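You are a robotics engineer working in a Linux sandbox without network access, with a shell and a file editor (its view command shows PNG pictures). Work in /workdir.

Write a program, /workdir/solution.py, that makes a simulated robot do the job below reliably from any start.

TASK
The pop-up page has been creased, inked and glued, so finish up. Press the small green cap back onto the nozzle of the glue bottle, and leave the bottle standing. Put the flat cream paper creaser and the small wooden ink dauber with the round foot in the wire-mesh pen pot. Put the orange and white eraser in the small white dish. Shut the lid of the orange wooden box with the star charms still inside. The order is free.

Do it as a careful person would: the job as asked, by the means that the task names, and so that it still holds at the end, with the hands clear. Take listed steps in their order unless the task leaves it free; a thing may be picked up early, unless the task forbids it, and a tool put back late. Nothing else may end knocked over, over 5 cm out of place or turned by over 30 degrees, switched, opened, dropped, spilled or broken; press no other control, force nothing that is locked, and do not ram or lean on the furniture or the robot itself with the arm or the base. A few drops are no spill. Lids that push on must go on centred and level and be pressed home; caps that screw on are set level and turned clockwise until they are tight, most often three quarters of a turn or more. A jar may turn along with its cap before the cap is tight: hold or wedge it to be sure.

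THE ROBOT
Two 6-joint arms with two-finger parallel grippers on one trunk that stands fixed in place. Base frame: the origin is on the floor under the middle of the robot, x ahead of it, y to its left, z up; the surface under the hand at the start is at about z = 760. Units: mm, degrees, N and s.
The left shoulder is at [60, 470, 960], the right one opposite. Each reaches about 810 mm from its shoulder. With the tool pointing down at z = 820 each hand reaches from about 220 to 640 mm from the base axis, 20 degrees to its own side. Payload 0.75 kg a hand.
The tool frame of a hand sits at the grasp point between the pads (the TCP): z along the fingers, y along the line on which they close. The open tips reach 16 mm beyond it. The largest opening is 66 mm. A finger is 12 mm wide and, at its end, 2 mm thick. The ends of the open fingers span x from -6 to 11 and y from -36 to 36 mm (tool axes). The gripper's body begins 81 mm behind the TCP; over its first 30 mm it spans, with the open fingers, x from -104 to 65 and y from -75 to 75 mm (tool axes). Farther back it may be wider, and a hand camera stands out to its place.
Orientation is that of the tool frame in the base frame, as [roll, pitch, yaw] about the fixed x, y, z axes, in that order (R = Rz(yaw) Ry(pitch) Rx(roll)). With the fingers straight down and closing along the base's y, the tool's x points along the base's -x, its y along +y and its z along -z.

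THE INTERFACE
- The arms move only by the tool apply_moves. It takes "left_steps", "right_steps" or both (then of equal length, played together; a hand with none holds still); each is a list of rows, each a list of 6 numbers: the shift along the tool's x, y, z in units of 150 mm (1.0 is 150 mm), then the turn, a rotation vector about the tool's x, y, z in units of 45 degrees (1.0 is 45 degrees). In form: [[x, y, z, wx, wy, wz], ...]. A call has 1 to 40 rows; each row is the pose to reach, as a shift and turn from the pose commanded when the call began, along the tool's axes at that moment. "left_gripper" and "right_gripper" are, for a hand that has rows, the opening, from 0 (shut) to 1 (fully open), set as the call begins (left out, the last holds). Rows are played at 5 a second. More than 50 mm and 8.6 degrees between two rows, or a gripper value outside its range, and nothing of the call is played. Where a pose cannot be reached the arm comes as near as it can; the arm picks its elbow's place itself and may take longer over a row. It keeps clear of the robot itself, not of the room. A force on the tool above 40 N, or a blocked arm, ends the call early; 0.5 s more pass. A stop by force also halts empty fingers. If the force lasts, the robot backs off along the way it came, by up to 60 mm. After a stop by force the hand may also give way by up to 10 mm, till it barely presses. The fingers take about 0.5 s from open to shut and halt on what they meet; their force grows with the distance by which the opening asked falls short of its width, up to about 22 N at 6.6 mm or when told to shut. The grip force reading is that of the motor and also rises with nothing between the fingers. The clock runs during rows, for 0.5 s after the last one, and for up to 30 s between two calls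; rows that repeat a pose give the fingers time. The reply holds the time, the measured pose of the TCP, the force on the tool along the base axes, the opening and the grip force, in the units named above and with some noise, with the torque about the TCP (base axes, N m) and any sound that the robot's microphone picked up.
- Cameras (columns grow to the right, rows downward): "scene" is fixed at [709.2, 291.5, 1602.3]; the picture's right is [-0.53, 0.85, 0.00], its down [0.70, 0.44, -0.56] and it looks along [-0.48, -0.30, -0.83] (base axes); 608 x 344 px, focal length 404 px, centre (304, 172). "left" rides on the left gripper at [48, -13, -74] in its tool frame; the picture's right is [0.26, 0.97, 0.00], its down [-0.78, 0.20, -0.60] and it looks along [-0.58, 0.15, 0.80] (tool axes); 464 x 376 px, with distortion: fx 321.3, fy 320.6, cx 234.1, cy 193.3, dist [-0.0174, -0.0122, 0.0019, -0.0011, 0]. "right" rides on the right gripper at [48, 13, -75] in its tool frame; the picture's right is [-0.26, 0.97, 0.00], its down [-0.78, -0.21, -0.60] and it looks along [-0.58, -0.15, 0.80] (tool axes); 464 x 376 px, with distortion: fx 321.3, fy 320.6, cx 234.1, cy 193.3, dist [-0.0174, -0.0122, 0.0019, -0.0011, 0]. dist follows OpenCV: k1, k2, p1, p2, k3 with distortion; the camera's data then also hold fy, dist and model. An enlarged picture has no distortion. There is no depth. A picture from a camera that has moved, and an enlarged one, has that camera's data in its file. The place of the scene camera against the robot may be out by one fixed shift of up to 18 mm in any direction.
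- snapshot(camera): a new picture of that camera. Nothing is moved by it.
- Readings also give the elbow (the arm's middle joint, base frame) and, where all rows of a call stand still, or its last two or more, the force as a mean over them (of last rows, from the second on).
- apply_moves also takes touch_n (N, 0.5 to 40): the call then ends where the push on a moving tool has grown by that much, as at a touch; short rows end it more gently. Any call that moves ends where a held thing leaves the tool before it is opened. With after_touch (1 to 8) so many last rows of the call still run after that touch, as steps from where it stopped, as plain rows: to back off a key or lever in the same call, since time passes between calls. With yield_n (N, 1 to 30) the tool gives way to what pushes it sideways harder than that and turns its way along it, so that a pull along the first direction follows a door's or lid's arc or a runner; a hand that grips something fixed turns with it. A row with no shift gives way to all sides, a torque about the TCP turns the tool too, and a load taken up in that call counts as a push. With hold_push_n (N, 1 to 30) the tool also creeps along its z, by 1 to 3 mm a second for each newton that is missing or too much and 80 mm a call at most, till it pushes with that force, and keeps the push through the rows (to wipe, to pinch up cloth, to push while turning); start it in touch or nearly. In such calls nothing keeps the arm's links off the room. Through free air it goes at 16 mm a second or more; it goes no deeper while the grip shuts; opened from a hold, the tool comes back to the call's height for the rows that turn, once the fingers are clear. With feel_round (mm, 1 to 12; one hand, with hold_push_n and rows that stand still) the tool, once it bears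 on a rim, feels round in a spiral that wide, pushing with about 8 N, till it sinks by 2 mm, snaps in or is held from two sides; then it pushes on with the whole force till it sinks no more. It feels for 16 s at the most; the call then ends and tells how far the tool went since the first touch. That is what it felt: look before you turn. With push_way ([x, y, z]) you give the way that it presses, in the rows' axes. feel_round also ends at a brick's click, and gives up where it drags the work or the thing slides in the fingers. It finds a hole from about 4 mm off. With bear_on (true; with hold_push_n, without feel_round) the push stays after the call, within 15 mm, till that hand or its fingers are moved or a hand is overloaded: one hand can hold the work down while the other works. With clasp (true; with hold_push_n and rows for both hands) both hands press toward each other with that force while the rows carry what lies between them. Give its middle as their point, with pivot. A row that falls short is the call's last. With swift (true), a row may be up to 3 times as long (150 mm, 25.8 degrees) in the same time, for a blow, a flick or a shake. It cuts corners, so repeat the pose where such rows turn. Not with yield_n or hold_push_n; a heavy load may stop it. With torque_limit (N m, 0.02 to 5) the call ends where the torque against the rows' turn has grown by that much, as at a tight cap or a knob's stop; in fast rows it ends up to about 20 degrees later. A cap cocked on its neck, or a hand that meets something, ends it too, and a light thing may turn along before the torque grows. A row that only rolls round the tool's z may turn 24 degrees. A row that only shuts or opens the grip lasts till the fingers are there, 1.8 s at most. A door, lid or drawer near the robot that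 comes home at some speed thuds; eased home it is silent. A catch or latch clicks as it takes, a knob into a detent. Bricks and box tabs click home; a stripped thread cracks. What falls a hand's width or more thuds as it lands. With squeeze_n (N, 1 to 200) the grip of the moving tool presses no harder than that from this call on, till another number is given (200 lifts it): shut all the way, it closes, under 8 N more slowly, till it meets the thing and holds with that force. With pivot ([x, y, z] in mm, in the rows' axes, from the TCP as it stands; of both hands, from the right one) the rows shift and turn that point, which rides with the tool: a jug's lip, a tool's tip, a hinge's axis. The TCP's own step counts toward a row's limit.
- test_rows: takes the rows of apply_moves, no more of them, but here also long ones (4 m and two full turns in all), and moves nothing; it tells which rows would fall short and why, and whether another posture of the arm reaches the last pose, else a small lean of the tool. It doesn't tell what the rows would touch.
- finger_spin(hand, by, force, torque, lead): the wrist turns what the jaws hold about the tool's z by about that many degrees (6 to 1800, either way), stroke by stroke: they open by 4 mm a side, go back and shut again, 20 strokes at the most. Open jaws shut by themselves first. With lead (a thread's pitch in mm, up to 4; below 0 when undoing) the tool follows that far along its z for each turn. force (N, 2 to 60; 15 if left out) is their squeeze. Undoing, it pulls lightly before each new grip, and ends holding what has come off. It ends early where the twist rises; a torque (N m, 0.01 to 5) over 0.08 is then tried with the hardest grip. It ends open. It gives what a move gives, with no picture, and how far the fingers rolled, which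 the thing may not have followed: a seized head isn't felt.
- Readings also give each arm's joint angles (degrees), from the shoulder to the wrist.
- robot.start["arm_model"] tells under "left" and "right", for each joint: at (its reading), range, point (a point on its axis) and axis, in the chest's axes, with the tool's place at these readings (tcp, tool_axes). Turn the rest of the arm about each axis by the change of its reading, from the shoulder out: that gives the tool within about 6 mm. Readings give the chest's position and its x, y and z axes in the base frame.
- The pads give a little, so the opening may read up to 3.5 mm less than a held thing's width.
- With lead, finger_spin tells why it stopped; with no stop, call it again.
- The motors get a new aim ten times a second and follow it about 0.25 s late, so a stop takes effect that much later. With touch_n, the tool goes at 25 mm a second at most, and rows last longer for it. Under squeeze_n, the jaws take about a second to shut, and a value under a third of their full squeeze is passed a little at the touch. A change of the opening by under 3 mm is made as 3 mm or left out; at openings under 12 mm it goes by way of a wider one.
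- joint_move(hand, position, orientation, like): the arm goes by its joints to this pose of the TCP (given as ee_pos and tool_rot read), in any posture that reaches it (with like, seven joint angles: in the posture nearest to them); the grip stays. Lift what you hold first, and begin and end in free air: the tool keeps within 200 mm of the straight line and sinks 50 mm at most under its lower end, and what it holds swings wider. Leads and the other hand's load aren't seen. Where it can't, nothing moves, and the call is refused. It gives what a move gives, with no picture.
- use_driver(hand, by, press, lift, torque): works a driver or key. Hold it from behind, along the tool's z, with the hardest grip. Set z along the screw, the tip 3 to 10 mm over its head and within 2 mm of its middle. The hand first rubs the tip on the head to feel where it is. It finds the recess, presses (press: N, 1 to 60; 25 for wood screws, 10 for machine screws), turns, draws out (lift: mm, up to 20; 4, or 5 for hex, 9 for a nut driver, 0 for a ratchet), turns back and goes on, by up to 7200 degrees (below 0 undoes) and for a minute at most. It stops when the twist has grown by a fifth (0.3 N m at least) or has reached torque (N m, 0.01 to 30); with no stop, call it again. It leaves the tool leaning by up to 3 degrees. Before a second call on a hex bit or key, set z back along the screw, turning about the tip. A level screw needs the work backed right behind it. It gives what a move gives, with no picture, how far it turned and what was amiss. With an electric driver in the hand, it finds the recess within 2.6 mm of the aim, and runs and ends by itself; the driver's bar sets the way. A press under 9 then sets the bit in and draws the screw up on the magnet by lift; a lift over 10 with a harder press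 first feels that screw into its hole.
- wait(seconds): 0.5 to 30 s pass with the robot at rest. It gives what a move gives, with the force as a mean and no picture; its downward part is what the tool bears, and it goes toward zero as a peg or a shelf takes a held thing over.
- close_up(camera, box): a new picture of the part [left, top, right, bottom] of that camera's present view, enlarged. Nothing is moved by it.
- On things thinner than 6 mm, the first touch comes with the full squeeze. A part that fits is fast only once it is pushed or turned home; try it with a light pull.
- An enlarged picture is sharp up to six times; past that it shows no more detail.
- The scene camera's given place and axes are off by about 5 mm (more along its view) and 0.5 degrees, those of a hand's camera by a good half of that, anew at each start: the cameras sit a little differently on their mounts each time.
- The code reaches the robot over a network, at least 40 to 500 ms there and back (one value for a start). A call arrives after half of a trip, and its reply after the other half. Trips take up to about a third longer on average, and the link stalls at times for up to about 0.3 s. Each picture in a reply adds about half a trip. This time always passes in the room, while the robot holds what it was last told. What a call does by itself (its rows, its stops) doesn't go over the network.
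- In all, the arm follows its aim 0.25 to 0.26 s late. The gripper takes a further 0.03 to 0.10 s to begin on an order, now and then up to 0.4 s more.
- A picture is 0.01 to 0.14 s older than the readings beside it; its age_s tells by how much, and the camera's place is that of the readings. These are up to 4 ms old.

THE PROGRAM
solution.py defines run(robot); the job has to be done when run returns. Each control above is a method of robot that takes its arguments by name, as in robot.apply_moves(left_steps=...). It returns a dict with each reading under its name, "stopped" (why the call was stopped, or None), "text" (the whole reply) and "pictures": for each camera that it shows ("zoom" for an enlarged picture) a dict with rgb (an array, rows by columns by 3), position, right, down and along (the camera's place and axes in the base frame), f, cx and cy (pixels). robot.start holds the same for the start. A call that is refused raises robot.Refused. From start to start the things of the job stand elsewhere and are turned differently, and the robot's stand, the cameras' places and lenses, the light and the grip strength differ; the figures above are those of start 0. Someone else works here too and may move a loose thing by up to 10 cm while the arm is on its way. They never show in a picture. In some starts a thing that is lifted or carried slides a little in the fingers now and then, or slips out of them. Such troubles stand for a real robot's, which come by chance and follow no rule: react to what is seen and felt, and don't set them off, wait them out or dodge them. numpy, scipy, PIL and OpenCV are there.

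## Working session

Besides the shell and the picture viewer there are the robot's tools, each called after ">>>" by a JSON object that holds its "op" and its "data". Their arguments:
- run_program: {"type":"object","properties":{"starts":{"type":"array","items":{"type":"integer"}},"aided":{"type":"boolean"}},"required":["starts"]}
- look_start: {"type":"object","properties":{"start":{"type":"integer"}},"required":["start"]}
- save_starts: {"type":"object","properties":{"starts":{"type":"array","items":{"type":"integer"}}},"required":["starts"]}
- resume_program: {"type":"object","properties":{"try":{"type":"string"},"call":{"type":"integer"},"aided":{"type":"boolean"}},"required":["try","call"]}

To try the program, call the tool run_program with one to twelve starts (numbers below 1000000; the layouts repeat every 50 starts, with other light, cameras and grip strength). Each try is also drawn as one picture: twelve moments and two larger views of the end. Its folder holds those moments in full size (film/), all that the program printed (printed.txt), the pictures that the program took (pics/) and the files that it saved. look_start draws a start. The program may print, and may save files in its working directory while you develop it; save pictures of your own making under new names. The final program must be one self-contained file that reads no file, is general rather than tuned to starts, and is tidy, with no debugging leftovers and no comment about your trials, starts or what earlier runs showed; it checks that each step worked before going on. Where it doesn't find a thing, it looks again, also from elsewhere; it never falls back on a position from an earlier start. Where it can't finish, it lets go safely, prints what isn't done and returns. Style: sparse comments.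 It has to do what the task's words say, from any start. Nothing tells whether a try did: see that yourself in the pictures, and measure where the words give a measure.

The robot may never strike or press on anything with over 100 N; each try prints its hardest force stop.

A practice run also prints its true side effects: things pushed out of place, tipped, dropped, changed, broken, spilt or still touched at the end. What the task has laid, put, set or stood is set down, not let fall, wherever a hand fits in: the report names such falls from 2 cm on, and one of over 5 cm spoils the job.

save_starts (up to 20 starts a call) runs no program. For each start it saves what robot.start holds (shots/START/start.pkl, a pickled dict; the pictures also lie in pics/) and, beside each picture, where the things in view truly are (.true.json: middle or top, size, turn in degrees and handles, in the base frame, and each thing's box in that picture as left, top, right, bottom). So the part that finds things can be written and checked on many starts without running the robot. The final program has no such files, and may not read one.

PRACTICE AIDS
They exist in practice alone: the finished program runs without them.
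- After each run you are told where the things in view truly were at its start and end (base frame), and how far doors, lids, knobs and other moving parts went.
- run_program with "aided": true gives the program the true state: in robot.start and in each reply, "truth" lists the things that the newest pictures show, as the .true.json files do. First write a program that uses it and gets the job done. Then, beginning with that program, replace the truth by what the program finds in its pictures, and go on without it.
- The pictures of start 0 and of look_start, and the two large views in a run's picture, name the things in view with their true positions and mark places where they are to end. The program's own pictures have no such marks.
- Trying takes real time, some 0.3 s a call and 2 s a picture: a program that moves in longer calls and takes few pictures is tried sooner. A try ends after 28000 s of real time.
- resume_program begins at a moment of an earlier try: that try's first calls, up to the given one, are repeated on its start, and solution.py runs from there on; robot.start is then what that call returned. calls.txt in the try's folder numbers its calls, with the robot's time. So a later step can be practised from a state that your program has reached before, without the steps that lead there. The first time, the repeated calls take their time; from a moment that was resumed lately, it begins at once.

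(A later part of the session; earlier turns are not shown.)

```bash
cd /workdir && cat src/10_geometry.py src/20_arm.py src/30_camera.py
```

```text
"""Tidies the craft table: caps the glue, puts the tools and the eraser away, shuts the box.

Lengths are in mm, angles in degrees, poses are 4 x 4 matrices (or stacks of them) in the base frame.
"""
import itertools

import cv2
import numpy as np
from scipy.linalg import block_diag
from scipy.spatial.transform import Rotation

TABLE = 760.0
UP = np.array([0.0, 0.0, 1.0])


class Trouble(Exception):
    """A step did not go as planned and has to be begun anew."""


# ---------------------------------------------------------------- geometry

def shift(x=0.0, y=0.0, z=0.0):
    offset = np.stack(np.broadcast_arrays(x, y, z), -1)
    pose = np.tile(np.eye(4), offset.shape[:-1] + (1, 1))
    pose[..., :3, 3] = offset
    return pose


def turn(axis, angle):
    angle = np.radians(angle)
    i, j = {'x': (1, 2), 'y': (2, 0), 'z': (0, 1)}[axis]
    pose = np.tile(np.eye(4), np.shape(angle) + (1, 1))
    pose[..., i, i] = pose[..., j, j] = np.cos(angle)
    pose[..., j, i] = np.sin(angle)
    pose[..., i, j] = -np.sin(angle)
    return pose


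def make_pose(rotation, position):
    pose = shift(*np.transpose(position))
    pose[..., :3, :3] = rotation.as_matrix()
    return pose


def nudge(vector):
    """The pose of a shift and a rotation vector."""
    return make_pose(Rotation.from_rotvec(vector[..., 3:], degrees=True), vector[..., :3])


def as_vector(pose):
    return np.r_[pose[:3, 3], Rotation.from_matrix(pose[:3, :3]).as_rotvec(degrees=True)]


def inverse(pose):
    return np.linalg.inv(pose)


def place(pose):
    return pose[..., :3, 3]


def carry(pose, points):
    """Points (n, 3) as seen from outside the pose or each pose of a stack."""
    return points @ np.swapaxes(pose[..., :3, :3], -1, -2) + pose[..., None, :3, 3]


def norm(vectors):
    return np.linalg.norm(vectors, axis=-1)


def unit(vectors):
    return vectors / np.maximum(norm(vectors), 1e-9)[..., None]


def grid(*axes):
    """All combinations of the values, as one flat array for each axis."""
    return [a.ravel().astype(float) for a in np.meshgrid(*axes, indexing='ij')]


def aim(heading, tilt=0.0):
    """The tool pointing down, then tilted toward the heading, which its camera also faces."""
    return turn('z', heading) @ turn('y', 180.0 - np.asarray(tilt))


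# ---------------------------------------------------------------- arms

OPENING = 66.0
FAULT = [1.0, 0.2]
STIFFNESS = np.array([43.0, 265, 227, 10, 37, 10])  # N m a radian


class Arm:
    """One arm. The motors read the joint angles less self.offsets; self.flaws bend the arm a little more."""

    def __init__(self, robot, side):
        self.robot, self.side = robot, side
        self.sign = 1 if side == 'left' else -1
        model = robot.start['arm_model'][side]
        points = np.array(model['point']) + robot.start['chest position']
        tool = make_pose(Rotation.from_matrix(np.transpose(model['tool_axes'])),
                         np.add(model['tcp'], robot.start['chest position']))
        self.shoulder = points[1]
        self.lengths = norm(np.diff([points[1], points[3], points[5], place(tool)], axis=0))
        self.motors = self.solve(tool)
        self.limits = self._limits(model)
        self.command, self.command_known = self.motors.copy(), False
        self.offsets, self.flaws = np.zeros(6), np.zeros(self.flaw_basis(self.motors).shape[1])
        self.camera = Camera(robot, self)
        self.opening = OPENING
        self.reply = robot.start

    def _limits(self, model):
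        joints = [0, 1, 3, 4, 5, 6]
        axes = [frame[:3, k] for frame, k in zip(self.frames(self.motors), (2, 1, 1, 0, 1, 0))]
        sense = np.sign(np.sum(axes * np.array(model['axis'])[joints], axis=1))
        ends = np.array(model['range'])[joints] - np.array(model['at'])[joints, None]
        limits = np.sort(self.motors[:, None] + sense[:, None] * ends) + [6, -6]
        # Keep off the stretched elbow and the straight wrist.
        limits[2, 0], limits[4, 0] = 24, 14
        return limits

    def frames(self, q):
        q = np.moveaxis(q, -1, 0)
        waist = shift(*self.shoulder) @ turn('z', q[0])
        upper = waist @ turn('y', q[1])
        elbow = upper @ shift(self.lengths[0]) @ turn('y', q[2])
        forearm = elbow @ turn('x', q[3])
        wrist = forearm @ shift(self.lengths[1]) @ turn('y', q[4])
        return waist, upper, elbow, forearm, wrist, wrist @ turn('x', q[5])

    def forward(self, q):
        return self.frames(q)[5] @ shift(self.lengths[2]) @ turn('y', 90)

    def solve(self, pose):
        a, b, c = self.lengths
        d = place(pose) - c * pose[..., :3, 2] - self.shoulder
        waist = np.arctan2(d[..., 1], d[..., 0])
        elbow = np.arccos(np.clip((norm(d) ** 2 - a * a - b * b) / (2 * a * b), -1, 1))
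        upper = -np.arctan2(d[..., 2], norm(d[..., :2])) - np.arctan2(b * np.sin(elbow), a + b * np.cos(elbow))
        m = turn('y', -np.degrees(upper + elbow)) @ turn('z', -np.degrees(waist)) @ pose @ turn('y', -90)
        return np.degrees(np.stack([waist, upper, elbow, np.arctan2(m[..., 1, 0], -m[..., 2, 0]),
                                    np.arccos(np.clip(m[..., 0, 0], -1, 1)),
                                    np.arctan2(m[..., 0, 1], m[..., 0, 2])], -1))

    def flaw_basis(self, q):
        """How likely faults of the links and gears shift and turn the tool, one in each column."""
        columns, tool = [], inverse(self.forward(q))
        for frame, angle in zip(tool @ self.frames(q), np.radians(q)):
            axes = frame[:3, :3]
            shifts = np.vstack([axes, np.zeros((3, 3))])
            turns = np.vstack([np.radians(np.cross(place(frame), axes.T)).T, axes])
            fault = np.hstack([FAULT[0] * shifts, FAULT[1] * turns])
            columns += [fault, fault * np.sin(angle), fault * np.cos(angle)]
        return np.hstack(columns)

    def flaw(self, q):
        return nudge(self.flaw_basis(q) @ self.flaws)

    def joints_for(self, pose):
        return self.solve(pose @ inverse(self.flaw(self.solve(pose))))

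    def leeway(self, q):
        """Degrees left to the nearest joint limit."""
        motors = q - self.offsets
        return np.minimum(motors - self.limits[:, 0], self.limits[:, 1] - motors).min(-1)

    @property
    def joints(self):
        return self.motors + self.offsets

    @property
    def pose(self):
        return self.forward(self.joints) @ self.flaw(self.joints)

    @property
    def width(self):
        return self.reading('width')

    def reading(self, name):
        return np.array(self.reply[f'{self.side}_{name}'], float)

    def read(self, reply):
        self.reply = reply
        rotation = Rotation.from_euler('xyz', self.reading('tool_rot'), degrees=True)
        self.motors = self.solve(make_pose(rotation, self.reading('ee_pos')))

    def anchor(self):
        """Rows are steps from the commanded pose, which only a joint move makes known. Needs free air."""
        if not self.command_known:
            pose = self.forward(self.motors)
            angles = Rotation.from_matrix(pose[:3, :3]).as_euler('xyz', degrees=True)
            self.command, self.command_known = self.motors.copy(), True
            self.read(self.robot.joint_move(hand=self.side, position=place(pose).tolist(), orientation=angles.tolist(),
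                                            like=self.reading('joint angles').tolist()))

    def play(self, commands, **options):
        """Plays rows of motor angles. Returns why they were cut short, if they were."""
        commands = self._within_step_limits(commands)
        for first in range(0, len(commands), 40):
            part = np.array(commands[first:first + 40])
            steps = inverse(self.forward(self.command)) @ self.forward(part)
            rows = [(as_vector(step) / np.repeat([150, 45], 3)).tolist() for step in steps]
            reply = self.robot.apply_moves(**{f'{self.side}_steps': rows}, **options)
            self.read(reply)
            stopped = reply['stopped'] or ('out of reach' if 'approached as far as' in reply['text'] else None)
            if stopped:
                self.command, self.command_known = self.motors.copy(), False
                return stopped
            self.command = part[-1]
        return None

    def _within_step_limits(self, commands):
        rows = []
        for before, row in zip([self.command, *commands], commands):
            step = as_vector(inverse(self.forward(before)) @ self.forward(row))
            rows.extend(subdivide(np.array([before, row]), int(max(norm(step[:3]) / 44, norm(step[3:]) / 7.6)) + 1)[1:])
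        return rows

    def friction(self, q):
        """How far the command has to lead each joint to turn it backward, and forward."""
        reach = norm((place(self.frames(q)[4]) - self.shoulder)[:2])
        return (-np.array([0.13, 0.35 + reach / 230, 0.68, 0.17, 0.27, 0.17]),
                np.array([0.13, 0.0, 0.08, 0.15, 0.27, 0.17]))

    def follow(self, path, step=30.0, **options):
        """Moves through joint angles, leading each joint by the lag that its friction causes."""
        fine = subdivide(np.vstack([self.joints, path]), 40)
        poses = self.forward(fine)
        spans = np.maximum(norm(np.diff(place(poses), axis=0)) / step,
                           norm(np.diff(poses[:, :3, :3], axis=0).reshape(-1, 9)) / 0.15)
        progress = np.r_[0, np.cumsum(spans)]
        count = int(progress[-1]) + 1
        # The last rows of a long move are shorter, so that the arm does not overshoot.
        marks = np.arange(1, count + 1) if count < 3 else np.r_[1:count, count - 0.4, count - 0.1, count]
        rows = np.stack([np.interp(marks * progress[-1] / count, progress, joint) for joint in fine.T], -1)
        lag, commands = self.command - self.motors, []
        for before, row in zip([self.joints, *rows], rows):
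            lag = np.clip(lag + 25 * (row - before), *self.friction(row))
            commands.append(row - self.offsets + lag)
        return self.play(commands, **options)

    def line(self, target, start=None):
        """Joint angles along the straight way to the target."""
        start = self.pose if start is None else start
        way = as_vector(inverse(start) @ target)
        count = int(max(norm(way[:3]) / 10, norm(way[3:]) / 5)) + 1
        return np.array([self.joints_for(start @ nudge(way * k / count)) for k in range(1, count + 1)])

    def jacobian(self, point):
        """Millimetres by which a point of the tool moves for each degree of each joint."""
        points = carry(self.forward(self.joints + 0.01 * np.eye(7, 6)), point[None])[:, 0]
        return (points[:6] - points[6]).T / 0.01

    def settle(self, goal, point=np.zeros(3), tolerance=0.8, tries=6):
        """Brings a point of the tool to the goal with the three large joints, as the readings tell."""
        for _ in range(tries):
            error = goal - carry(self.pose, point[None])[0]
            if norm(error) < tolerance:
                break
            slopes = self.jacobian(point)[:, :3]
            wanted = np.linalg.solve(slopes, error)
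            wanted = np.r_[wanted * (np.abs(wanted) * norm(slopes.T) > 0.5 * tolerance), 0, 0, 0]
            lag, (backward, forward) = self.command - self.motors, self.friction(self.joints)
            lag = np.select([wanted > 0, wanted < 0], [np.maximum(lag, forward - 0.1), np.minimum(lag, backward + 0.1)], lag)
            self.play([self.motors + wanted + lag])

    def press(self, point, forces):
        """Pushes a point of the tool straight down with each force in turn, and keeps the soft joints from yielding sideways."""
        start, lead = self.pose @ shift(*point), self.command - self.motors
        for force in forces:
            sunk = start[2, 3] - carry(self.pose, point[None])[0, 2]
            wanted = self.joints_for(shift(z=-sunk) @ start @ shift(*-point))
            lead += 0.6 * (wanted - self.joints)
            torques = -force * np.degrees(self.jacobian(point)[2]) / 1000
            if self.play([wanted - self.offsets + lead + np.degrees(torques / STIFFNESS)] * 2):
                break

    def grip(self, opening, rows=3, **options):
        self.opening = float(np.clip(opening, 0, OPENING))
        self.play([self.command] * rows, **{f'{self.side}_gripper': self.opening / OPENING}, **options)


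def subdivide(corners, parts):
    marks = np.linspace(0, len(corners) - 1, (len(corners) - 1) * parts + 1)
    return np.stack([np.interp(marks, np.arange(len(corners)), column) for column in corners.T], -1)


# ---------------------------------------------------------------- pictures

def camera_pose(picture):
    axes = np.transpose([picture['right'], picture['down'], picture['along']])
    return make_pose(Rotation.from_matrix(axes), picture['position'])


def blur(image, sigma):
    return cv2.GaussianBlur(image, (0, 0), sigma)


def masked_blur(image, mask, sigma):
    return blur(image * mask, sigma) / (blur(mask, sigma) + 1e-6)


class View:
    """A picture without distortion, and the pose of its camera."""

    def __init__(self, picture, camera):
        self.camera, self.rgb = camera, np.asarray(picture['rgb'])
        self.f, self.centre = picture['f'], np.array([picture['cx'], picture['cy']])
        self.size = np.array(self.rgb.shape[1::-1])
        self.pose = self.given_pose = camera_pose(picture)
        self.levels = {}

    def project(self, points):
        local = (points - place(self.pose)) @ self.pose[:3, :3]
        return self.centre + self.f * local[..., :2] / np.maximum(local[..., 2:], 1e-3)

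    def contains(self, pixels, margin=0):
        return np.all((pixels >= margin) & (pixels <= self.size - 1 - margin), -1)

    def rays(self, pixels):
        """Directions in the camera's own axes."""
        return unit(np.c_[pixels - self.centre, np.full(len(pixels), self.f)])


class Camera:
    """The scene camera, or the camera of an arm. self.error leads from its given place to its true one."""

    def __init__(self, robot, arm=None):
        self.robot, self.arm, self.name = robot, arm, arm.side if arm else 'scene'
        self.frame = View(robot.start['pictures'][self.name], self)
        self.given_mount = inverse(arm.forward(arm.motors)) @ self.frame.given_pose if arm else None
        self.error, self.wood = np.eye(4), None

    @property
    def mount(self):
        return self.given_mount @ self.error

    def true_pose(self, view):
        if self.arm is None:
            return view.given_pose @ self.error
        joints = view.motors + self.arm.offsets
        return self.arm.forward(joints) @ self.arm.flaw(joints) @ self.mount

    def present_frame(self):
        """What the whole picture would cover now."""
        self.frame.pose = self.arm.pose @ self.mount if self.arm else self.true_pose(self.frame)
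        return self.frame

    def shoot(self, pixel=None, zoom=1.0):
        half = self.frame.size / 2 / zoom
        middle = half if pixel is None else np.clip(pixel, half, self.frame.size - half)
        box = np.clip(np.r_[middle - half, middle + half], 0, np.tile(self.frame.size, 2))
        view = View(self.robot.close_up(camera=self.name, box=box.round(1).tolist())['pictures']['zoom'], self)
        if self.arm:
            view.motors = self.arm.solve(view.given_pose @ inverse(self.given_mount))
        view.pose = self.true_pose(view)
        return view

    def shoot_at(self, point, span):
        """A picture of about the span around the point, or of the part of the view that is nearest to it."""
        frame = self.present_frame()
        zoom = frame.size.min() * norm(point - place(frame.pose)) / (frame.f * span)
        return self.shoot(frame.project(point), np.clip(zoom, 1, 6))
```

```bash
cd /workdir && cat src/40_calibration.py src/50_things.py
```

```text
# ---------------------------------------------------------------- calibration

MAP_CORNER, MAP_SHAPE = np.array([200, -620]), (420, 1240)
FINGER_CORNER = np.array([8.65, 0.0, 15.0])


def from_above(view, height=TABLE):
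    """The picture laid on a level plane, a millimetre to a pixel, and where that is sharp enough."""
    x, y = np.meshgrid(*(start + np.arange(n, dtype=np.float32) for start, n in zip(MAP_CORNER, MAP_SHAPE)), indexing='ij')
    points = np.dstack([x, y, np.full_like(x, height)])
    pixels, coarseness = view.project(points).astype(np.float32), norm(points - place(view.pose)) / view.f
    valid = view.contains(pixels) & (coarseness < 2)
    image = view.rgb.astype(np.float32)
    if valid.any() and np.median(coarseness[valid]) < 1:
        image = blur(image, 0.5 / np.median(coarseness[valid]))
    return cv2.remap(image, pixels[..., 0], pixels[..., 1], cv2.INTER_LINEAR), valid


def tint(image):
    """Log red over green, log green over blue, log brightness."""
    red, green, blue = np.moveaxis(np.log(image + np.float32(4)), -1, 0)
    return np.stack([red - green, green - blue, (red + green + blue) / 3], -1)


def bare_wood(image, valid):
    colour = tint(blur(image, 1.2))
    wood = valid & np.all((colour > [0.03, 0.03, 4.1]) & (colour < [0.45, 0.55, 6]), -1)
    if wood.any():
        wood &= np.all(np.abs(colour - np.median(colour[wood], 0)) < [0.08, 0.1, 0.3], -1)
    return cv2.erode(wood.astype(np.float32), np.ones((5, 5)))


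def wood_tint(views):
    images = [from_above(view) for view in views]
    return np.median(tint(np.vstack([image[bare_wood(image, valid) > 0] for image, valid in images])), 0)


def wood_grain(view):
    """The bare wood's grain from above, without its long streaks, and where there is bare wood."""
    image, valid = from_above(view)
    wood = bare_wood(image, valid)
    grain = masked_blur(np.log(image.mean(2) + 10), wood, 0.9)
    grain -= masked_blur(grain, wood, 4)
    grain -= 0.7 * cv2.blur(grain * wood, (25, 1)) / (cv2.blur(wood, (25, 1)) + 1e-6)
    grain /= np.sqrt(masked_blur(grain ** 2, wood, 8) + 4e-6)
    return np.clip(grain, -2.5, 2.5) * wood, wood


def peak_offset(values):
    return 0.5 * (values[2] - values[0]) / (2 * values[1] - values[0] - values[2] + 1e-9)


def match_grain(view, reference, radius):
    """Pairs of table points: where the view puts a patch of wood, and where the reference has it."""
    grain, wood = wood_grain(view)
    tall, wide, pairs = 32, 48, []
    for i, j in itertools.product(range(0, MAP_SHAPE[0] - tall, tall // 2), range(0, MAP_SHAPE[1] - wide, wide // 2)):
        if wood[i:i + tall, j:j + wide].mean() < 0.7:
            continue
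        patch, top, left = grain[i:i + tall, j:j + wide], max(i - radius, 0), max(j - radius, 0)
        window = reference[top:i + tall + radius, left:j + wide + radius]
        fit = cv2.matchTemplate(window, patch, cv2.TM_CCORR) / (patch ** 2).sum()
        k, m = np.unravel_index(fit.argmax(), fit.shape)
        if 0 < k < fit.shape[0] - 1 and 0 < m < fit.shape[1] - 1 and fit[k, m] > 0.25:
            pairs.append([[i, j], [top + k + peak_offset(fit[k - 1:k + 2, m]), left + m + peak_offset(fit[k, m - 1:m + 2])]])
    pairs = np.reshape(pairs, (-1, 2, 2)) + MAP_CORNER + [tall / 2 - 0.5, wide / 2 - 0.5]
    if len(pairs) < 10:
        return None
    agree = cv2.findHomography(pairs[:, 0], pairs[:, 1], cv2.RANSAC, 2.0, maxIters=5000)[1].ravel() > 0
    return np.dstack([pairs, np.full((len(pairs), 2), TABLE)])[agree] if agree.sum() >= 10 else None


def finger_corners(width):
    return FINGER_CORNER + [[0, -width / 2, 0], [0, width / 2, 0]]


def find_finger_corners(view, width):
    """Pixels of the fingertips' corners that are nearest to each other and to the camera."""
    bright = blur(view.rgb.astype(np.float32).mean(2), 1.0)
    dark = cv2.morphologyEx((bright < 0.45 * np.percentile(bright, 70)).astype(np.uint8), cv2.MORPH_OPEN, np.ones((3, 3)))
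    _, parts = cv2.connectedComponents(dark)
    tool, found = view.pose @ inverse(view.camera.mount), []
    for corner in finger_corners(width):
        outward = np.array([0.78, -0.6 * np.sign(corner[1]), 0.6])
        tip, beyond, body = view.project(carry(tool, np.array([corner, corner + outward, corner - 14 * outward])))
        pixels = np.argwhere(dark)[:, ::-1]
        nearest = pixels[norm(pixels - body).argmin()]
        pixels = np.argwhere(parts == parts[nearest[1], nearest[0]])[:, ::-1]
        pixels = pixels[norm(pixels - tip) < 0.14 * view.f]
        found.append(pixels[np.argsort(pixels @ (beyond - tip))[-4:]].mean(0))
    return np.array(found)


def on_plane(pose, rays, height=TABLE):
    directions = rays @ pose[:3, :3].T
    return place(pose) + directions * (height - pose[2, 3]) / directions[:, 2:]


class Calibration:
    """Finds the arms' errors and the cameras' true places from the wood grain that all cameras see."""

    SCENE_SPREAD = np.repeat([11.0, 0.5], 3)
    ARM_SPREAD = np.array([2.0, 0.3, 0.3, 4.0, 3.0, 3.0, 3.0, 3.0, 4.0, 0.3, 0.3, 0.3])
    PICTURE_SPREAD = np.repeat([0.3, 0.06], 3)

    def __init__(self, arms, scene_views, fingertips):
        self.arms, self.scene_views, self.fingertips = arms, scene_views, fingertips
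        self.scene = scene_views[0].camera
        self.errors, self.links = np.zeros(6 + 12 * len(arms)), []

    def solve(self, hand_views):
        for radius in (75, 20, 6, 3):
            self.reference, self.reference_pose = np.zeros(MAP_SHAPE, np.float32), self.scene_views[0].pose
            for view in self.scene_views:
                grain, wood = wood_grain(view)
                self.reference = np.where(wood > 0, grain, self.reference)
            self.links = [link for link in (self._link(view, radius) for view in hand_views) if link]
            if any(sum(view.camera.arm is arm for view, *_ in self.links) < 3 for arm in self.arms):
                return False
            self._adjust(*((1.0, [60, 20, 7, 2, 2]) if radius > 10 else (0.35, [4, 2, 2])))
            for view in self.scene_views + hand_views:
                view.pose = view.camera.true_pose(view)
        return True

    def include(self, view):
        """Learns from one more picture of a hand's camera, if it shows enough wood."""
        link = self._link(view, 6)
        if link:
            self.links.append(link)
            self._adjust(0.35, [4, 2, 2])
            view.pose = view.camera.true_pose(view)

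    def _link(self, view, radius):
        pairs = match_grain(view, self.reference, radius)
        if pairs is not None:
            pairs = pairs[::len(pairs) // 60 + 1]
            return view, carry(inverse(view.pose), pairs[:, 0]), carry(inverse(self.reference_pose), pairs[:, 1])

    def _apply(self, errors):
        self.scene.error = nudge(errors[:6])
        for arm, own in zip(self.arms, errors[6:].reshape(-1, 12)):
            arm.offsets, arm.camera.error = own[:6], nudge(own[6:])

    def _adjust(self, noise, outlier_limits):
        """Gauss-Newton steps on the shared errors and on a wobble of the tool in each picture."""
        views, own_rays, scene_rays = zip(*self.links)
        owner = np.repeat(np.arange(len(views)), [len(rays) for rays in own_rays])
        own_rays, scene_rays, shared = np.vstack(own_rays), np.vstack(scene_rays), len(self.errors)
        motors, sides = np.array([view.motors for view in views]), np.array([self.arms.index(view.camera.arm) for view in views])

        def misfit(errors):
            self._apply(errors[:shared])
            wobbles = nudge(errors[shared:].reshape(-1, 6))
            cameras = np.array([arm.forward(motors + arm.offsets) @ wobbles @ arm.camera.mount for arm in self.arms])
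            points = on_plane(self.scene.true_pose(self.scene_views[0]), scene_rays)
            points = carry(inverse(cameras[sides, np.arange(len(views))])[owner], points[:, None])[:, 0]
            parts = [(points * own_rays[:, 2:] / points[:, 2:] - own_rays)[:, :2].ravel() / noise]
            for view, width, pixels in self.fingertips:
                corners = carry(inverse(view.camera.mount), finger_corners(width))
                parts.append((view.centre + view.f * corners[:, :2] / corners[:, 2:] - pixels).ravel() / 1.5)
            return np.concatenate(parts)

        # The wobbles are mostly due to the arms' flaws, so they are alike in like postures.
        basis = np.vstack([np.kron(np.eye(len(self.arms))[side], self.arms[side].flaw_basis(q + self.arms[side].offsets))
                           for side, q in zip(sides, motors)])
        wobble_prior = inverse(basis @ basis.T + np.diag(np.tile(self.PICTURE_SPREAD ** 2, len(views))))
        prior = block_diag(np.diag(np.r_[self.SCENE_SPREAD, np.tile(self.ARM_SPREAD, len(self.arms))] ** -2), wobble_prior)
        errors, rows = np.r_[self.errors, basis @ np.concatenate([arm.flaws for arm in self.arms])], np.repeat(owner, 2)
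        for limit in outlier_limits:
            now = misfit(errors)
            slopes = np.zeros((len(now), len(errors)))
            for k in range(shared):
                slopes[:, k] = (misfit(errors + 0.01 * np.eye(len(errors))[k]) - now) / 0.01
            for k in range(6):
                all_at_once = np.r_[np.zeros(shared), np.tile(np.eye(6)[k], len(views))]
                slopes[np.arange(len(rows)), shared + 6 * rows + k] = (misfit(errors + 0.01 * all_at_once) - now)[:len(rows)] / 0.01
            weights = 1 / (1 + (now / limit) ** 2)
            errors -= np.linalg.solve((slopes.T * weights) @ slopes + prior, slopes.T @ (weights * now) + prior @ errors)
        self.errors = errors[:shared]
        self._apply(self.errors)
        for arm, flaws in zip(self.arms, np.split(basis.T @ wobble_prior @ errors[shared:], len(self.arms))):
            arm.flaws = flaws


# ---------------------------------------------------------------- things

class Part:
    """A convex piece of a thing as the cameras see it. A thing's origin is the middle of its foot."""

    def __init__(self, colour, points, opaque=True):
        self.colour, self.points, self.opaque = colour, np.array(points, float), opaque


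def turned(colour, *profile, opaque=True):
    angles = np.radians(np.arange(0, 360, 10))
    return Part(colour, [(r * np.cos(a), r * np.sin(a), z) for r, z in profile for a in angles], opaque)


def slab(colour, half_outline, bottom, top):
    return Part(colour, [(x, side * y, z) for x, y in half_outline for side in (-1, 1) for z in (bottom, top)])


class Block:
    """A piece of a thing as the hands have to keep clear of it."""

    def __init__(self, low, high, pose=np.eye(4)):
        self.low, self.high, self.pose = np.float32(low), np.float32(high), pose

    def coordinates(self, points):
        return carry(inverse(self.pose), points)

    def distance(self, points):
        local = self.coordinates(points)
        beyond = np.maximum(self.low - local, local - self.high)
        return norm(np.maximum(beyond, 0)) + np.minimum(beyond.max(-1), 0)

    def surface(self):
        return np.transpose(grid(*(np.linspace(a, b, int((b - a) / 14) + 2) for a, b in zip(self.low, self.high))))


class Ring(Block):
    def __init__(self, radii, heights):
        super().__init__([radii[0] or -radii[1], heights[0]], [radii[1], heights[1]])

    def coordinates(self, points):
        return np.c_[norm(points[:, :2]), points[:, 2]]

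    def surface(self):
        angle, z = grid(np.radians(np.arange(0, 360, 45)), np.linspace(self.low[1], self.high[1], 3))
        return np.c_[self.high[0] * np.cos(angle), self.high[0] * np.sin(angle), z]


class Thing:
    """Grips lie on the line between two points, across which the thing is so wide. Rests are ways it may lie."""

    def __init__(self, name, parts, solids, grips=None, width=0.0, rests=()):
        self.name, self.parts, self.solids, self.width = name, parts, solids, width
        self.grips = None if grips is None else np.array(grips, float)
        self.rests = [self.resting(rest) for rest in (np.eye(4), *rests)]
        self.pose, self.rest, self.fit, self.loose = None, self.rests[0], 0.0, True

    @property
    def points(self):
        return np.vstack([part.points for part in self.parts])

    @property
    def middle(self):
        return carry(self.pose, self.points).mean(0)

    @property
    def bottom(self):
        return self.pose[2, 3] - self.rest[2, 3]

    @property
    def size(self):
        return np.ptp(self.points, axis=0).max()

    def resting(self, orientation):
        """The pose so oriented with its middle over the origin and its lowest point at no height."""
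        points = carry(orientation, np.vstack([solid.surface() for solid in self.solids]))
        return shift(*-(points.min(0) + points.max(0))[:2] / 2, -points[:, 2].min()) @ orientation

    def yaw_step(self, pose):
        """A turn that is just noticeable, or none where a round thing stands."""
        return 0.0 if isinstance(self.solids[0], Ring) and abs(pose[2, 2]) > 0.9 else min(600 / self.size, 15)


class Box(Thing):
    HINGE, LID = shift(35.5, 0, 28), slab('orange', [(-70, 50), (0, 50)], 0, 5)

    def __init__(self):
        super().__init__('box', [slab('orange', [(-35, 48), (-33, 50), (33, 50), (35, 48)], 0, 28)],
                         [Block([-35, -50, 0], [35, 50, 28])])
        self.set_lid(110)

    def set_lid(self, angle):
        lid, self.angle = self.HINGE @ turn('y', angle), angle
        self.parts[1:] = [Part('orange', carry(lid, self.LID.points))]
        self.solids[1:] = [Block([-72, -50, 0], [0, 50, 5], lid)]


def make_things():
    return [
        Thing('cap', [turned('green', (6.4, 0), (4.2, 20.3))], [Ring((0, 6.4), (0, 2)), Ring((0, 4.4), (2, 20.3))],
              [(0, 0, 11), (0, 0, 13)], 11, [turn('y', 96)]),
        Thing('bottle', [turned('pale', (17, 0), (19, 3), (19, 19)), turned('green', (19, 19), (19, 28.5)),
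                         turned('pale', (19, 28.5), (19, 87.5)), turned('green', (19, 87.5), (19, 98.5)),
                         turned('pale', (19, 98.5), (19, 113), (12.7, 129)),
                         turned('green', (12.7, 129), (12.7, 141.3), (11.2, 142.8)), turned('pale', (4, 145), (1.4, 170))],
              [Ring((0, 19), (0, 122)), Ring((0, 13), (122, 144)), Ring((0, 4), (144, 172))]),
        Thing('dauber', [turned('wooden', (6.5, 14), (11.7, 47), (11, 64)), turned('wooden', (11, 64), opaque=False),
                         turned('wooden', (16, 6), (16, 14)), turned('pale', (15.5, 0), (15.5, 6))],
              [Ring((0, 16), (0, 14)), Ring((0, 11.5), (14, 66))], [(0, 0, 54), (0, 0, 60)], 23, [turn('y', 95)]),
        Thing('pot', [turned('mesh', (41, 0), (41, 10), opaque=False), turned('mesh', (41, 10), opaque=False),
                      turned('mesh', (41, 98), opaque=False), turned('mesh', (38, 98), opaque=False)],
              [Ring((38, 41.5), (0, 98))]),
        Thing('dish', [turned('white', (33, 0), (49.5, 23), (49.5, 25))], [Ring((37, 43), (0, 13)), Ring((42, 50), (13, 25))]),
        Thing('eraser', [slab('orange', [(-29.5, 11.2), (8.5, 11.2)], 0, 12), slab('white', [(8.5, 10.5), (31, 10.5)], 0, 12)],
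              [Block([-31, -11, 0], [31, 11, 12])], [(-10, 0, 6), (4, 0, 6)], 22, [turn('x', 90)]),
        Thing('creaser', [slab('cream', [(-74, 0.3), (-58, 6.5), (-35, 9), (-5, 10.1), (67.5, 10), (72.5, 7), (75, 3)], 3.5, 4.3)],
              [Block([-58, -10, 0], [75, 10, 6]), Block([-75, -3, 1], [-58, 3, 5])], [(-45, 0, 3), (62, 0, 3)], 20),
        Box(),
    ]
```

```bash
cd /workdir && cat src/55_seeing.py src/60_planning.py
```

```text
# ---------------------------------------------------------------- seeing

# Lowest and highest tint of each colour, against the tint of the table's wood.
COLOURS = {
    'green': ([-2.0, -0.3, -2.0], [-0.3, 0.2, 0.1]),
    'orange': ([0.16, 0.15, -1.2], [1.0, 2.0, 0.1]),
    'white': ([-0.3, -0.32, -0.2], [-0.08, -0.09, 0.7]),
    'cream': ([-0.25, -0.2, 0.0], [-0.08, -0.06, 0.7]),
    'pale': ([-0.25, -0.3, -0.8], [-0.02, -0.03, 0.7]),
    'mesh': ([-0.4, -0.5, -0.8], [0.0, 0.0, 0.7]),
    'wooden': ([-0.06, -0.05, -0.8], [0.2, 0.22, 0.4]),
    'robot': ([-0.33, -0.6, -9.0], [0.05, 0.05, -1.1]),
}


def likeness(tints, colours):
    low, high = np.moveaxis(np.array([COLOURS[colour] for colour in colours], np.float32), 1, 0)
    return np.clip(1 - (np.maximum(low - tints, tints - high) / np.float32([0.05, 0.05, 0.2])).max(-1), 0, 1)


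def features(view, level):
    """Tints, and edges as vectors at twice their normal's angle, of the picture shrunk by the level's scale."""
    if level not in view.levels:
        scale = 2 ** (level / 2)
        image = blur(view.rgb.astype(np.float32), 0.7 * scale)
        image = cv2.warpAffine(image, np.eye(2, 3) / scale, tuple((view.size / scale).astype(int).tolist()))
        tints = tint(image) - np.float32(view.camera.wood)
        weighted = tints * np.float32([1.5, 1.2, 1])
        dx, dy = cv2.Sobel(weighted, -1, 1, 0) / 8, cv2.Sobel(weighted, -1, 0, 1) / 8
        xx, yy, xy = (dx * dx).sum(2), (dy * dy).sum(2), (dx * dy).sum(2)
        strongest = cv2.dilate(xx + yy, np.ones((5, 5))) + 0.018 ** 2
        view.levels[level] = tints, np.dstack([xx - yy, 2 * xy]) / np.sqrt(strongest * (xx + yy + 0.018 ** 2))[..., None]
    return view.levels[level]


def sample(image, pixels, outside):
    return cv2.remap(image, pixels.astype(np.float32), None, cv2.INTER_LINEAR, borderValue=(outside,) * 3)


def outline(parts, pose, view, count):
    """About so many points along the parts' visible outlines, with their outward directions in the picture."""
    hulls = []
    for part in sorted(parts, key=lambda part: norm(carry(pose, part.points).mean(0) - place(view.pose))):
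        pixels = view.project(carry(pose, part.points))
        ring = cv2.convexHull(pixels.astype(np.float32), returnPoints=False).ravel()
        sides = np.roll(pixels[ring], -1, 0) - pixels[ring]
        hulls.append((part, part.points[ring], pixels[ring], unit(sides[:, ::-1] * [1, -1]), np.r_[0, np.cumsum(norm(sides))]))
    spacing, found = sum(hull[-1][-1] for hull in hulls) / count, []
    for k, (part, corners, _, normals, lengths) in enumerate(hulls):
        marks = np.interp(np.arange(spacing / 2, lengths[-1], spacing), lengths, np.arange(len(lengths)))
        side, along = marks.astype(int), marks[:, None] % 1
        points = corners[side] * (1 - along) + np.roll(corners, -1, 0)[side] * along
        pixels, shown = view.project(carry(pose, points)), np.ones(len(points), bool)
        for nearer, _, its_pixels, its_normals, _ in hulls[:k]:
            if nearer.opaque:
                shown &= np.sum((pixels[:, None] - its_pixels) * its_normals, -1).max(1) > 0.5
        found.append((points[shown], normals[side][shown], np.full(shown.sum(), part.colour)))
    return [np.concatenate(column) for column in zip(*found)]


def agreement(parts, poses, views, grain, count=60):
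    """How well the outline at each of some similar poses fits edges about the grain wide, and in how many views it shows."""
    middle = poses[len(poses) // 2]
    centre, total, shown = carry(middle, parts[0].points).mean(0), np.zeros(len(poses)), np.zeros(len(poses))
    for view in views:
        depth = (centre - place(view.pose)) @ view.pose[:3, 2]
        if depth < 50 or not view.contains(view.project(centre), -110 * view.f / depth):
            continue
        level = max(0, int(round(2 * np.log2(grain * view.f / depth))))
        tints, edges = features(view, level)
        points, normals, colours = outline(parts, middle, view, count)
        pixels = view.project(carry(poses, points)) / 2 ** (level / 2)
        inside = sample(tints, pixels - 1.5 * normals, -5)
        visible = (inside[..., 0] > -3) * (1 - likeness(inside, ['robot']))
        across = np.sum(sample(edges, pixels, 0) * np.c_[normals[:, 0] ** 2 - normals[:, 1] ** 2, 2 * normals.prod(1)], -1)
        total += np.mean(visible * likeness(inside, colours) * across, 1)
        shown += visible.mean(1)
    return total / (shown + 0.25), shown


def refine(parts, pose, views, plane=np.eye(4), yaw_step=0.0, grains=(3, 2, 1.2, 0.7, 0.4)):
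    """Shifts and turns the pose within the plane until the outline fits best. Returns the pose and its fit."""
    for grain in grains:
        centre = carry(pose, np.vstack([part.points for part in parts])).mean(0)
        frame = shift(*centre - place(plane)) @ plane
        x, y, yaw = grid(np.arange(-3, 4) / 2, np.arange(-3, 4) / 2, np.arange(-2, 3) / 2 if yaw_step else [0])
        poses = frame @ shift(x * grain, y * grain) @ turn('z', yaw * yaw_step * grain / 3) @ inverse(frame) @ pose
        pose = poses[agreement(parts, poses, views, grain, 100)[0].argmax()]
    return pose, agreement(parts, pose[None], views, 1.0, 100)[0][0]


def has_colour(colour, points, views):
    """Which points have the colour in a fair share of the views that show them."""
    votes, shown = np.zeros(len(points)), np.zeros(len(points))
    for view in views:
        tints = sample(features(view, 2)[0], view.project(points)[None] / 2, -5)[0]
        visible = (tints[:, 0] > -3) * (1 - likeness(tints, ['robot']))
        votes, shown = votes + visible * likeness(tints, [colour]), shown + visible
    return votes > 0.3 * shown + 0.01


def search(thing, rest, views, low, high, height=TABLE):
    """The pose and fit of the best match for a thing that rests in the given way between two corners."""
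    yaw_step, found = thing.yaw_step(rest), []
    spots = np.transpose(grid(np.arange(low[0], high[0], 4), np.arange(low[1], high[1], 4), [height]))
    if yaw_step:
        spots = spots[has_colour(thing.parts[0].colour, spots + UP * carry(rest, thing.parts[0].points)[:, 2].mean(), views)]
    cells = (spots[:, :2] - low) // (160 if yaw_step else 64) @ [1, 100]
    for cell in np.unique(cells):
        own = spots[cells == cell]
        near = sorted((view for view in views if view.contains(view.project(own), 10).mean() > 0.3),
                      key=lambda view: norm(own.mean(0) - place(view.pose)) / view.f)
        for yaw in np.arange(0, 360, 2 * yaw_step) if yaw_step else [0]:
            poses = shift(*own.T) @ (turn('z', yaw) @ rest)
            fit, shown = agreement(thing.parts, poses, near[:4 if yaw_step else 8], 3, 24 if yaw_step else 40)
            fit *= shown / (shown + 0.7)
            found.append((fit.max(), poses[fit.argmax()]))
    found.sort(key=lambda pair: -pair[0])
    matches = [refine(thing.parts, pose, views, yaw_step=yaw_step) for fit, pose in found[:6] if fit > 0.5 * found[0][0]]
    return max(matches, key=lambda match: match[1], default=(None, 0.0))


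# ---------------------------------------------------------------- planning

SAFE_HEIGHT = TABLE + 195
WRIST_REACH = 594.0
FINGERTIPS = np.array([3.5, 0.0, 16.0])
IMPOSSIBLE = 100.0


def hand_spheres(arm, opening):
    """Rows of x, y, z and radius that fill the gripper."""
    z = np.array([15.2, 12, 8, 3, -3, -10, -18, -27, -37, -48, -60, -70])
    knots = [-16, 0, 20, 40, 60]
    inner, outer = (16 - z) * 0.096, np.interp(-z, knots, [1.5, 7.5, 16, 24, 27.5])
    back, front = np.interp(-z, knots, [-1.5, -6, -14, -21, -27]), np.interp(-z, knots, [8.5, 11, 15, 19, 29])
    radius = (outer - inner) / 2
    fingers = [np.c_[x, side * (opening / 2 + inner + radius), z, radius]
               for side in (-1, 1) for x in (back + radius, (back + front) / 2, front - radius)]
    body = [grid([-5, 5], np.linspace(-62, 62, 7), [-92], [18]), grid([-92, -70, -45], [-7, 7], [-121], [23]),
            grid([30, 42, 54], [-13 * arm.sign], [-87], [16]), grid([0], [0], [-115, -140, -170, -200], [37])]
    return np.vstack(fingers + [np.transpose(spheres) for spheres in body])


def thing_spheres(thing):
    points = np.vstack([solid.surface() for solid in thing.solids])
    return np.c_[points, np.zeros(len(points))]


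def lowest(poses, spheres):
    return (carry(poses, spheres[:, :3])[..., 2] - spheres[:, 3]).min(-1)


def set_on(poses, spheres, height):
    return shift(z=height - lowest(poses, spheres)) @ poses


def moved(poses, offsets):
    return shift(*np.moveaxis(offsets, -1, 0)) @ poses


def lifted(arm, poses, bottom):
    """Poses raised until their bottom is above everything on the table, and drawn in as far as the reach needs."""
    poses = shift(z=np.maximum(SAFE_HEIGHT - bottom, 0)) @ poses
    wrist = place(poses) - arm.lengths[2] * poses[..., :3, 2] - arm.shoulder
    level = wrist * [1, 1, 0]
    excess = norm(level) - np.sqrt(np.maximum(WRIST_REACH ** 2 - wrist[..., 2] ** 2, 0))
    return moved(poses, -unit(level) * np.maximum(excess, 0)[..., None])


def gap_to(thing, centres, radii):
    """For each row of spheres, the smallest distance to the thing, up to 25 mm."""
    extent, gaps = thing_spheres(thing)[:, :3] @ thing.pose[:3, :3].T + place(thing.pose), np.full(centres.shape[:2], 25.0)
    near = np.ones(gaps.shape, bool)
    for k in range(3):
        near &= (centres[..., k] + radii > extent[:, k].min() - 20) & (centres[..., k] - radii < extent[:, k].max() + 20)
    local = carry(inverse(thing.pose), centres[near])
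    gaps[near] = np.min([solid.distance(local) for solid in thing.solids], 0) - np.broadcast_to(radii, near.shape)[near]
    return gaps.min(1)


def shortfall(value, wanted, needed):
    return (np.maximum(wanted - value, 0) / (wanted - needed)) ** 2 * 10 + IMPOSSIBLE * (value < needed)


def risk(arm, ways, opening, obstacles, load=None):
    """The cost of passing near obstacles and joint limits on each way, a row of poses.

    The load is a thing with its pose in the hand, for each way.
    """
    joints = arm.solve(ways)
    wrist = place(ways) - arm.lengths[2] * ways[..., :3, 2]
    leeway = np.minimum(arm.leeway(joints), (WRIST_REACH + 7 - norm(wrist - arm.shoulder)) / 2).min(1)
    leeway -= np.maximum(np.abs(np.diff(joints, axis=1)).max((1, 2)) - 45, 0)
    cost, fit = shortfall(leeway, 9, 0), leeway >= 0
    cost[~fit] += 10 * IMPOSSIBLE
    if fit.any():
        hand, elbow = hand_spheres(arm, opening), place(arm.frames(joints[fit])[2])
        forearm = wrist[fit][..., None, :] + (elbow - wrist[fit])[..., None, :] * np.linspace(0.15, 1, 6)[:, None]
        centres, radii = [carry(ways[fit], hand[:, :3]), forearm], [hand[:, 3], np.full(6, 40)]
        cost[fit] += shortfall(lowest(ways[fit], hand[hand[:, 2] < -30]).min(1) - TABLE, 15, 3)
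        if load:
            points = thing_spheres(load[0])
            centres.append(carry(ways[fit] @ np.broadcast_to(load[1], ways[:, 0].shape)[fit][:, None], points[:, :3]))
            radii.append(points[:, 3] - 2)
        centres = np.concatenate(centres, 2).reshape(fit.sum(), -1, 3).astype(np.float32)
        radii = np.tile(np.concatenate(radii), ways.shape[1]).astype(np.float32)
        for thing in obstacles:
            cost[fit] += shortfall(gap_to(thing, centres, radii), 14, 1.5)
    return cost


def way_out(arm, contact, step, spheres_bottom):
    """Rows of poses from each contact, along its step, and on to a safe height."""
    standoff = moved(contact, step)
    hover = lifted(arm, standoff, spheres_bottom + step[..., 2])
    onward = place(hover) - place(standoff)
    return np.stack([moved(contact, step * share) for share in (0, 0.2, 0.45, 0.7)]
                    + [moved(standoff, onward * share) for share in (0, 0.25, 0.5, 1)], -3)


def optimise(cost, low, high, seed=0):
    """The cheapest row of numbers found between the bounds, and its cost."""
    random, spans = np.random.default_rng(seed), np.subtract(high, low)
    tried = random.uniform(low, high, (2500, len(low)))
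    costs = cost(tried)
    for spread in 0.25 * 0.75 ** np.arange(10):
        parents = tried[random.choice(np.argsort(costs)[:40], 250)]
        children = np.clip(parents + random.normal(0, spread * spans, parents.shape) * (random.random(parents.shape) < 0.5), low, high)
        tried, costs = np.vstack([tried, children]), np.r_[costs, cost(children)]
    return tried[costs.argmin()], costs.min()


def tilt_of(poses):
    return np.degrees(np.arccos(np.clip(-poses[..., 2, 2], -1, 1)))


class Grasps:
    """Pinches across a thing, by heading, tilt, sideways lean and place along the thing."""

    LOW, HIGH = [-180, -60, -8, 0], [180, 60, 8, 1]

    def __init__(self, arm, thing, obstacles):
        self.arm, self.thing, self.obstacles = arm, thing, obstacles
        self.opening = thing.width + 20

    def poses(self, numbers):
        heading, tilt, lean, along = numbers.T
        start, end = carry(self.thing.pose, self.thing.grips)
        axis = unit(end - start)
        if abs(axis[2]) < 0.7:
            heading = np.degrees(np.arctan2(axis[1], axis[0])) + 180 * (heading > 0)
        tool = aim(heading, tilt) @ turn('x', lean) @ shift(*[0, 0, 3] - FINGERTIPS)
        tool = moved(tool, start + along[:, None] * (end - start))
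        floor = lowest(self.thing.pose, thing_spheres(self.thing)) + 0.5
        return shift(z=np.maximum(floor - lowest(tool, hand_spheres(self.arm, self.thing.width)), 0)) @ tool

    def ways(self, poses):
        return way_out(self.arm, poses, -55 * poses[..., :3, 2], lowest(poses, hand_spheres(self.arm, self.opening)))

    def cost(self, numbers):
        poses = self.poses(numbers)
        return (risk(self.arm, self.ways(poses), self.opening, self.obstacles, (self.thing, inverse(poses) @ self.thing.pose))
                + (numbers[:, 1] / 25) ** 2 + (numbers[:, 2] / 2.5) ** 2)


class Goal:
    """Places for a thing. A subclass gives the bounds of its numbers and the thing's poses with their costs."""

    DEPTH, RELEASE = 40.0, 12.0

    def __init__(self, thing, target):
        self.thing, self.target = thing, target

    def direction(self, poses):
        return np.broadcast_to(UP, place(poses).shape)

    def ways(self, arm, poses, in_hand):
        tools = poses @ inverse(in_hand)
        bottom = np.minimum(lowest(tools, hand_spheres(arm, self.thing.width)), lowest(poses, thing_spheres(self.thing)))
        return way_out(arm, tools, self.DEPTH * self.direction(poses), bottom)

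    def cost(self, arm, numbers, in_hand, world):
        poses, preference = self.poses(numbers)
        ways = self.ways(arm, poses, in_hand)
        return (risk(arm, ways, self.thing.width + self.RELEASE, self.obstacles(world), (self.thing, in_hand))
                + preference + (tilt_of(ways[:, 0]) / 30) ** 2)

    def obstacles(self, world):
        return world.obstacles(self.thing)

    def insert(self, arm, way, world):
        arm.along(way[3:0:-1], 10)
        arm.arrive(way[1], 1.2)
        arm.along(way[:1], 5)


class InDish(Goal):
    LOW, HIGH = [-180, -25], [180, 25]
    FLOOR = 5.0

    def poses(self, numbers):
        yaw, pitch = numbers.T
        poses = shift(*place(self.target.pose)) @ turn('z', yaw) @ turn('y', pitch) @ self.thing.rest
        return set_on(poses, thing_spheres(self.thing), self.target.pose[2, 3] + self.FLOOR + 1.5), (pitch / 6) ** 2


class StandingInPot(Goal):
    LOW, HIGH = [-180, -10, -20, -20, 1], [180, 10, 20, 20, 12]
    DEPTH, RELEASE, FLOOR = 112.0, 5.0, 3.0

    def poses(self, numbers):
        yaw, lean, x, y, drop = numbers.T
        poses = shift(x, y) @ shift(*place(self.target.pose)) @ turn('z', yaw) @ turn('y', lean)
        return set_on(poses, thing_spheres(self.thing), self.target.pose[2, 3] + self.FLOOR + drop), (lean / 3) ** 2 + (drop / 4) ** 2


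class LeaningInPot(Goal):
    LOW, HIGH = [-180, -25, -32, -32, -1], [180, 25, 32, 32, 1]
    DEPTH, FLOOR = 120.0, 3.0

    def direction(self, poses):
        return poses[..., :3, 0] * np.sign(poses[..., 2:3, 0])

    def poses(self, numbers):
        yaw, lean, x, y, end = numbers.T
        end = np.where(end > 0, 1, -1)
        poses = shift(x, y) @ shift(*place(self.target.pose)) @ turn('z', yaw) @ turn('y', lean - 90 * end) @ shift(75 * end, 0, -3)
        return set_on(poses, thing_spheres(self.thing), self.target.pose[2, 3] + self.FLOOR + 3), 5.0 * (end < 0)


class OnNozzle(Goal):
    LOW, HIGH = [-180], [180]
    DEPTH, SEAT = 32.0, 151.0

    def poses(self, numbers):
        return shift(*place(self.target.pose) + self.SEAT * UP) @ turn('z', numbers[:, 0]), 0.0

    def obstacles(self, world):
        return world.obstacles(self.thing, self.target)


class LidStroke:
    """The shut fingertips sweep the lid from behind, by heading, tilt and place along the lid's edge."""

    LOW, HIGH = [-180, -45, -30], [180, 45, 30]

    def __init__(self, arm, box, obstacles):
        self.arm, self.box, self.obstacles = arm, box, obstacles

    def ways(self, numbers):
        """Rows of poses from the shut lid, back along its arc and on to a safe height."""
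        heading, tilt, along = numbers.T
        angles = np.linspace(0, self.box.angle, 10)
        arc = place(Box.HINGE @ turn('y', angles) @ shift(-57, 0, 5 + 0.13 * angles))
        arc = np.vstack([arc, arc[-1] + 40 * UP])
        tips = carry(self.box.pose @ shift(y=along), arc)
        poses = moved((aim(heading, tilt) @ shift(*-FINGERTIPS))[:, None], tips)
        bottom = lowest(poses[:, -1], hand_spheres(self.arm, 0))
        return np.concatenate([poses, way_out(self.arm, poses[:, -1], 0 * tips[:, 0], bottom)[:, 5:]], 1)

    def cost(self, numbers):
        return risk(self.arm, self.ways(numbers), 0, self.obstacles) + (numbers[:, 1] / 10) ** 2 + (numbers[:, 2] / 12) ** 2
```

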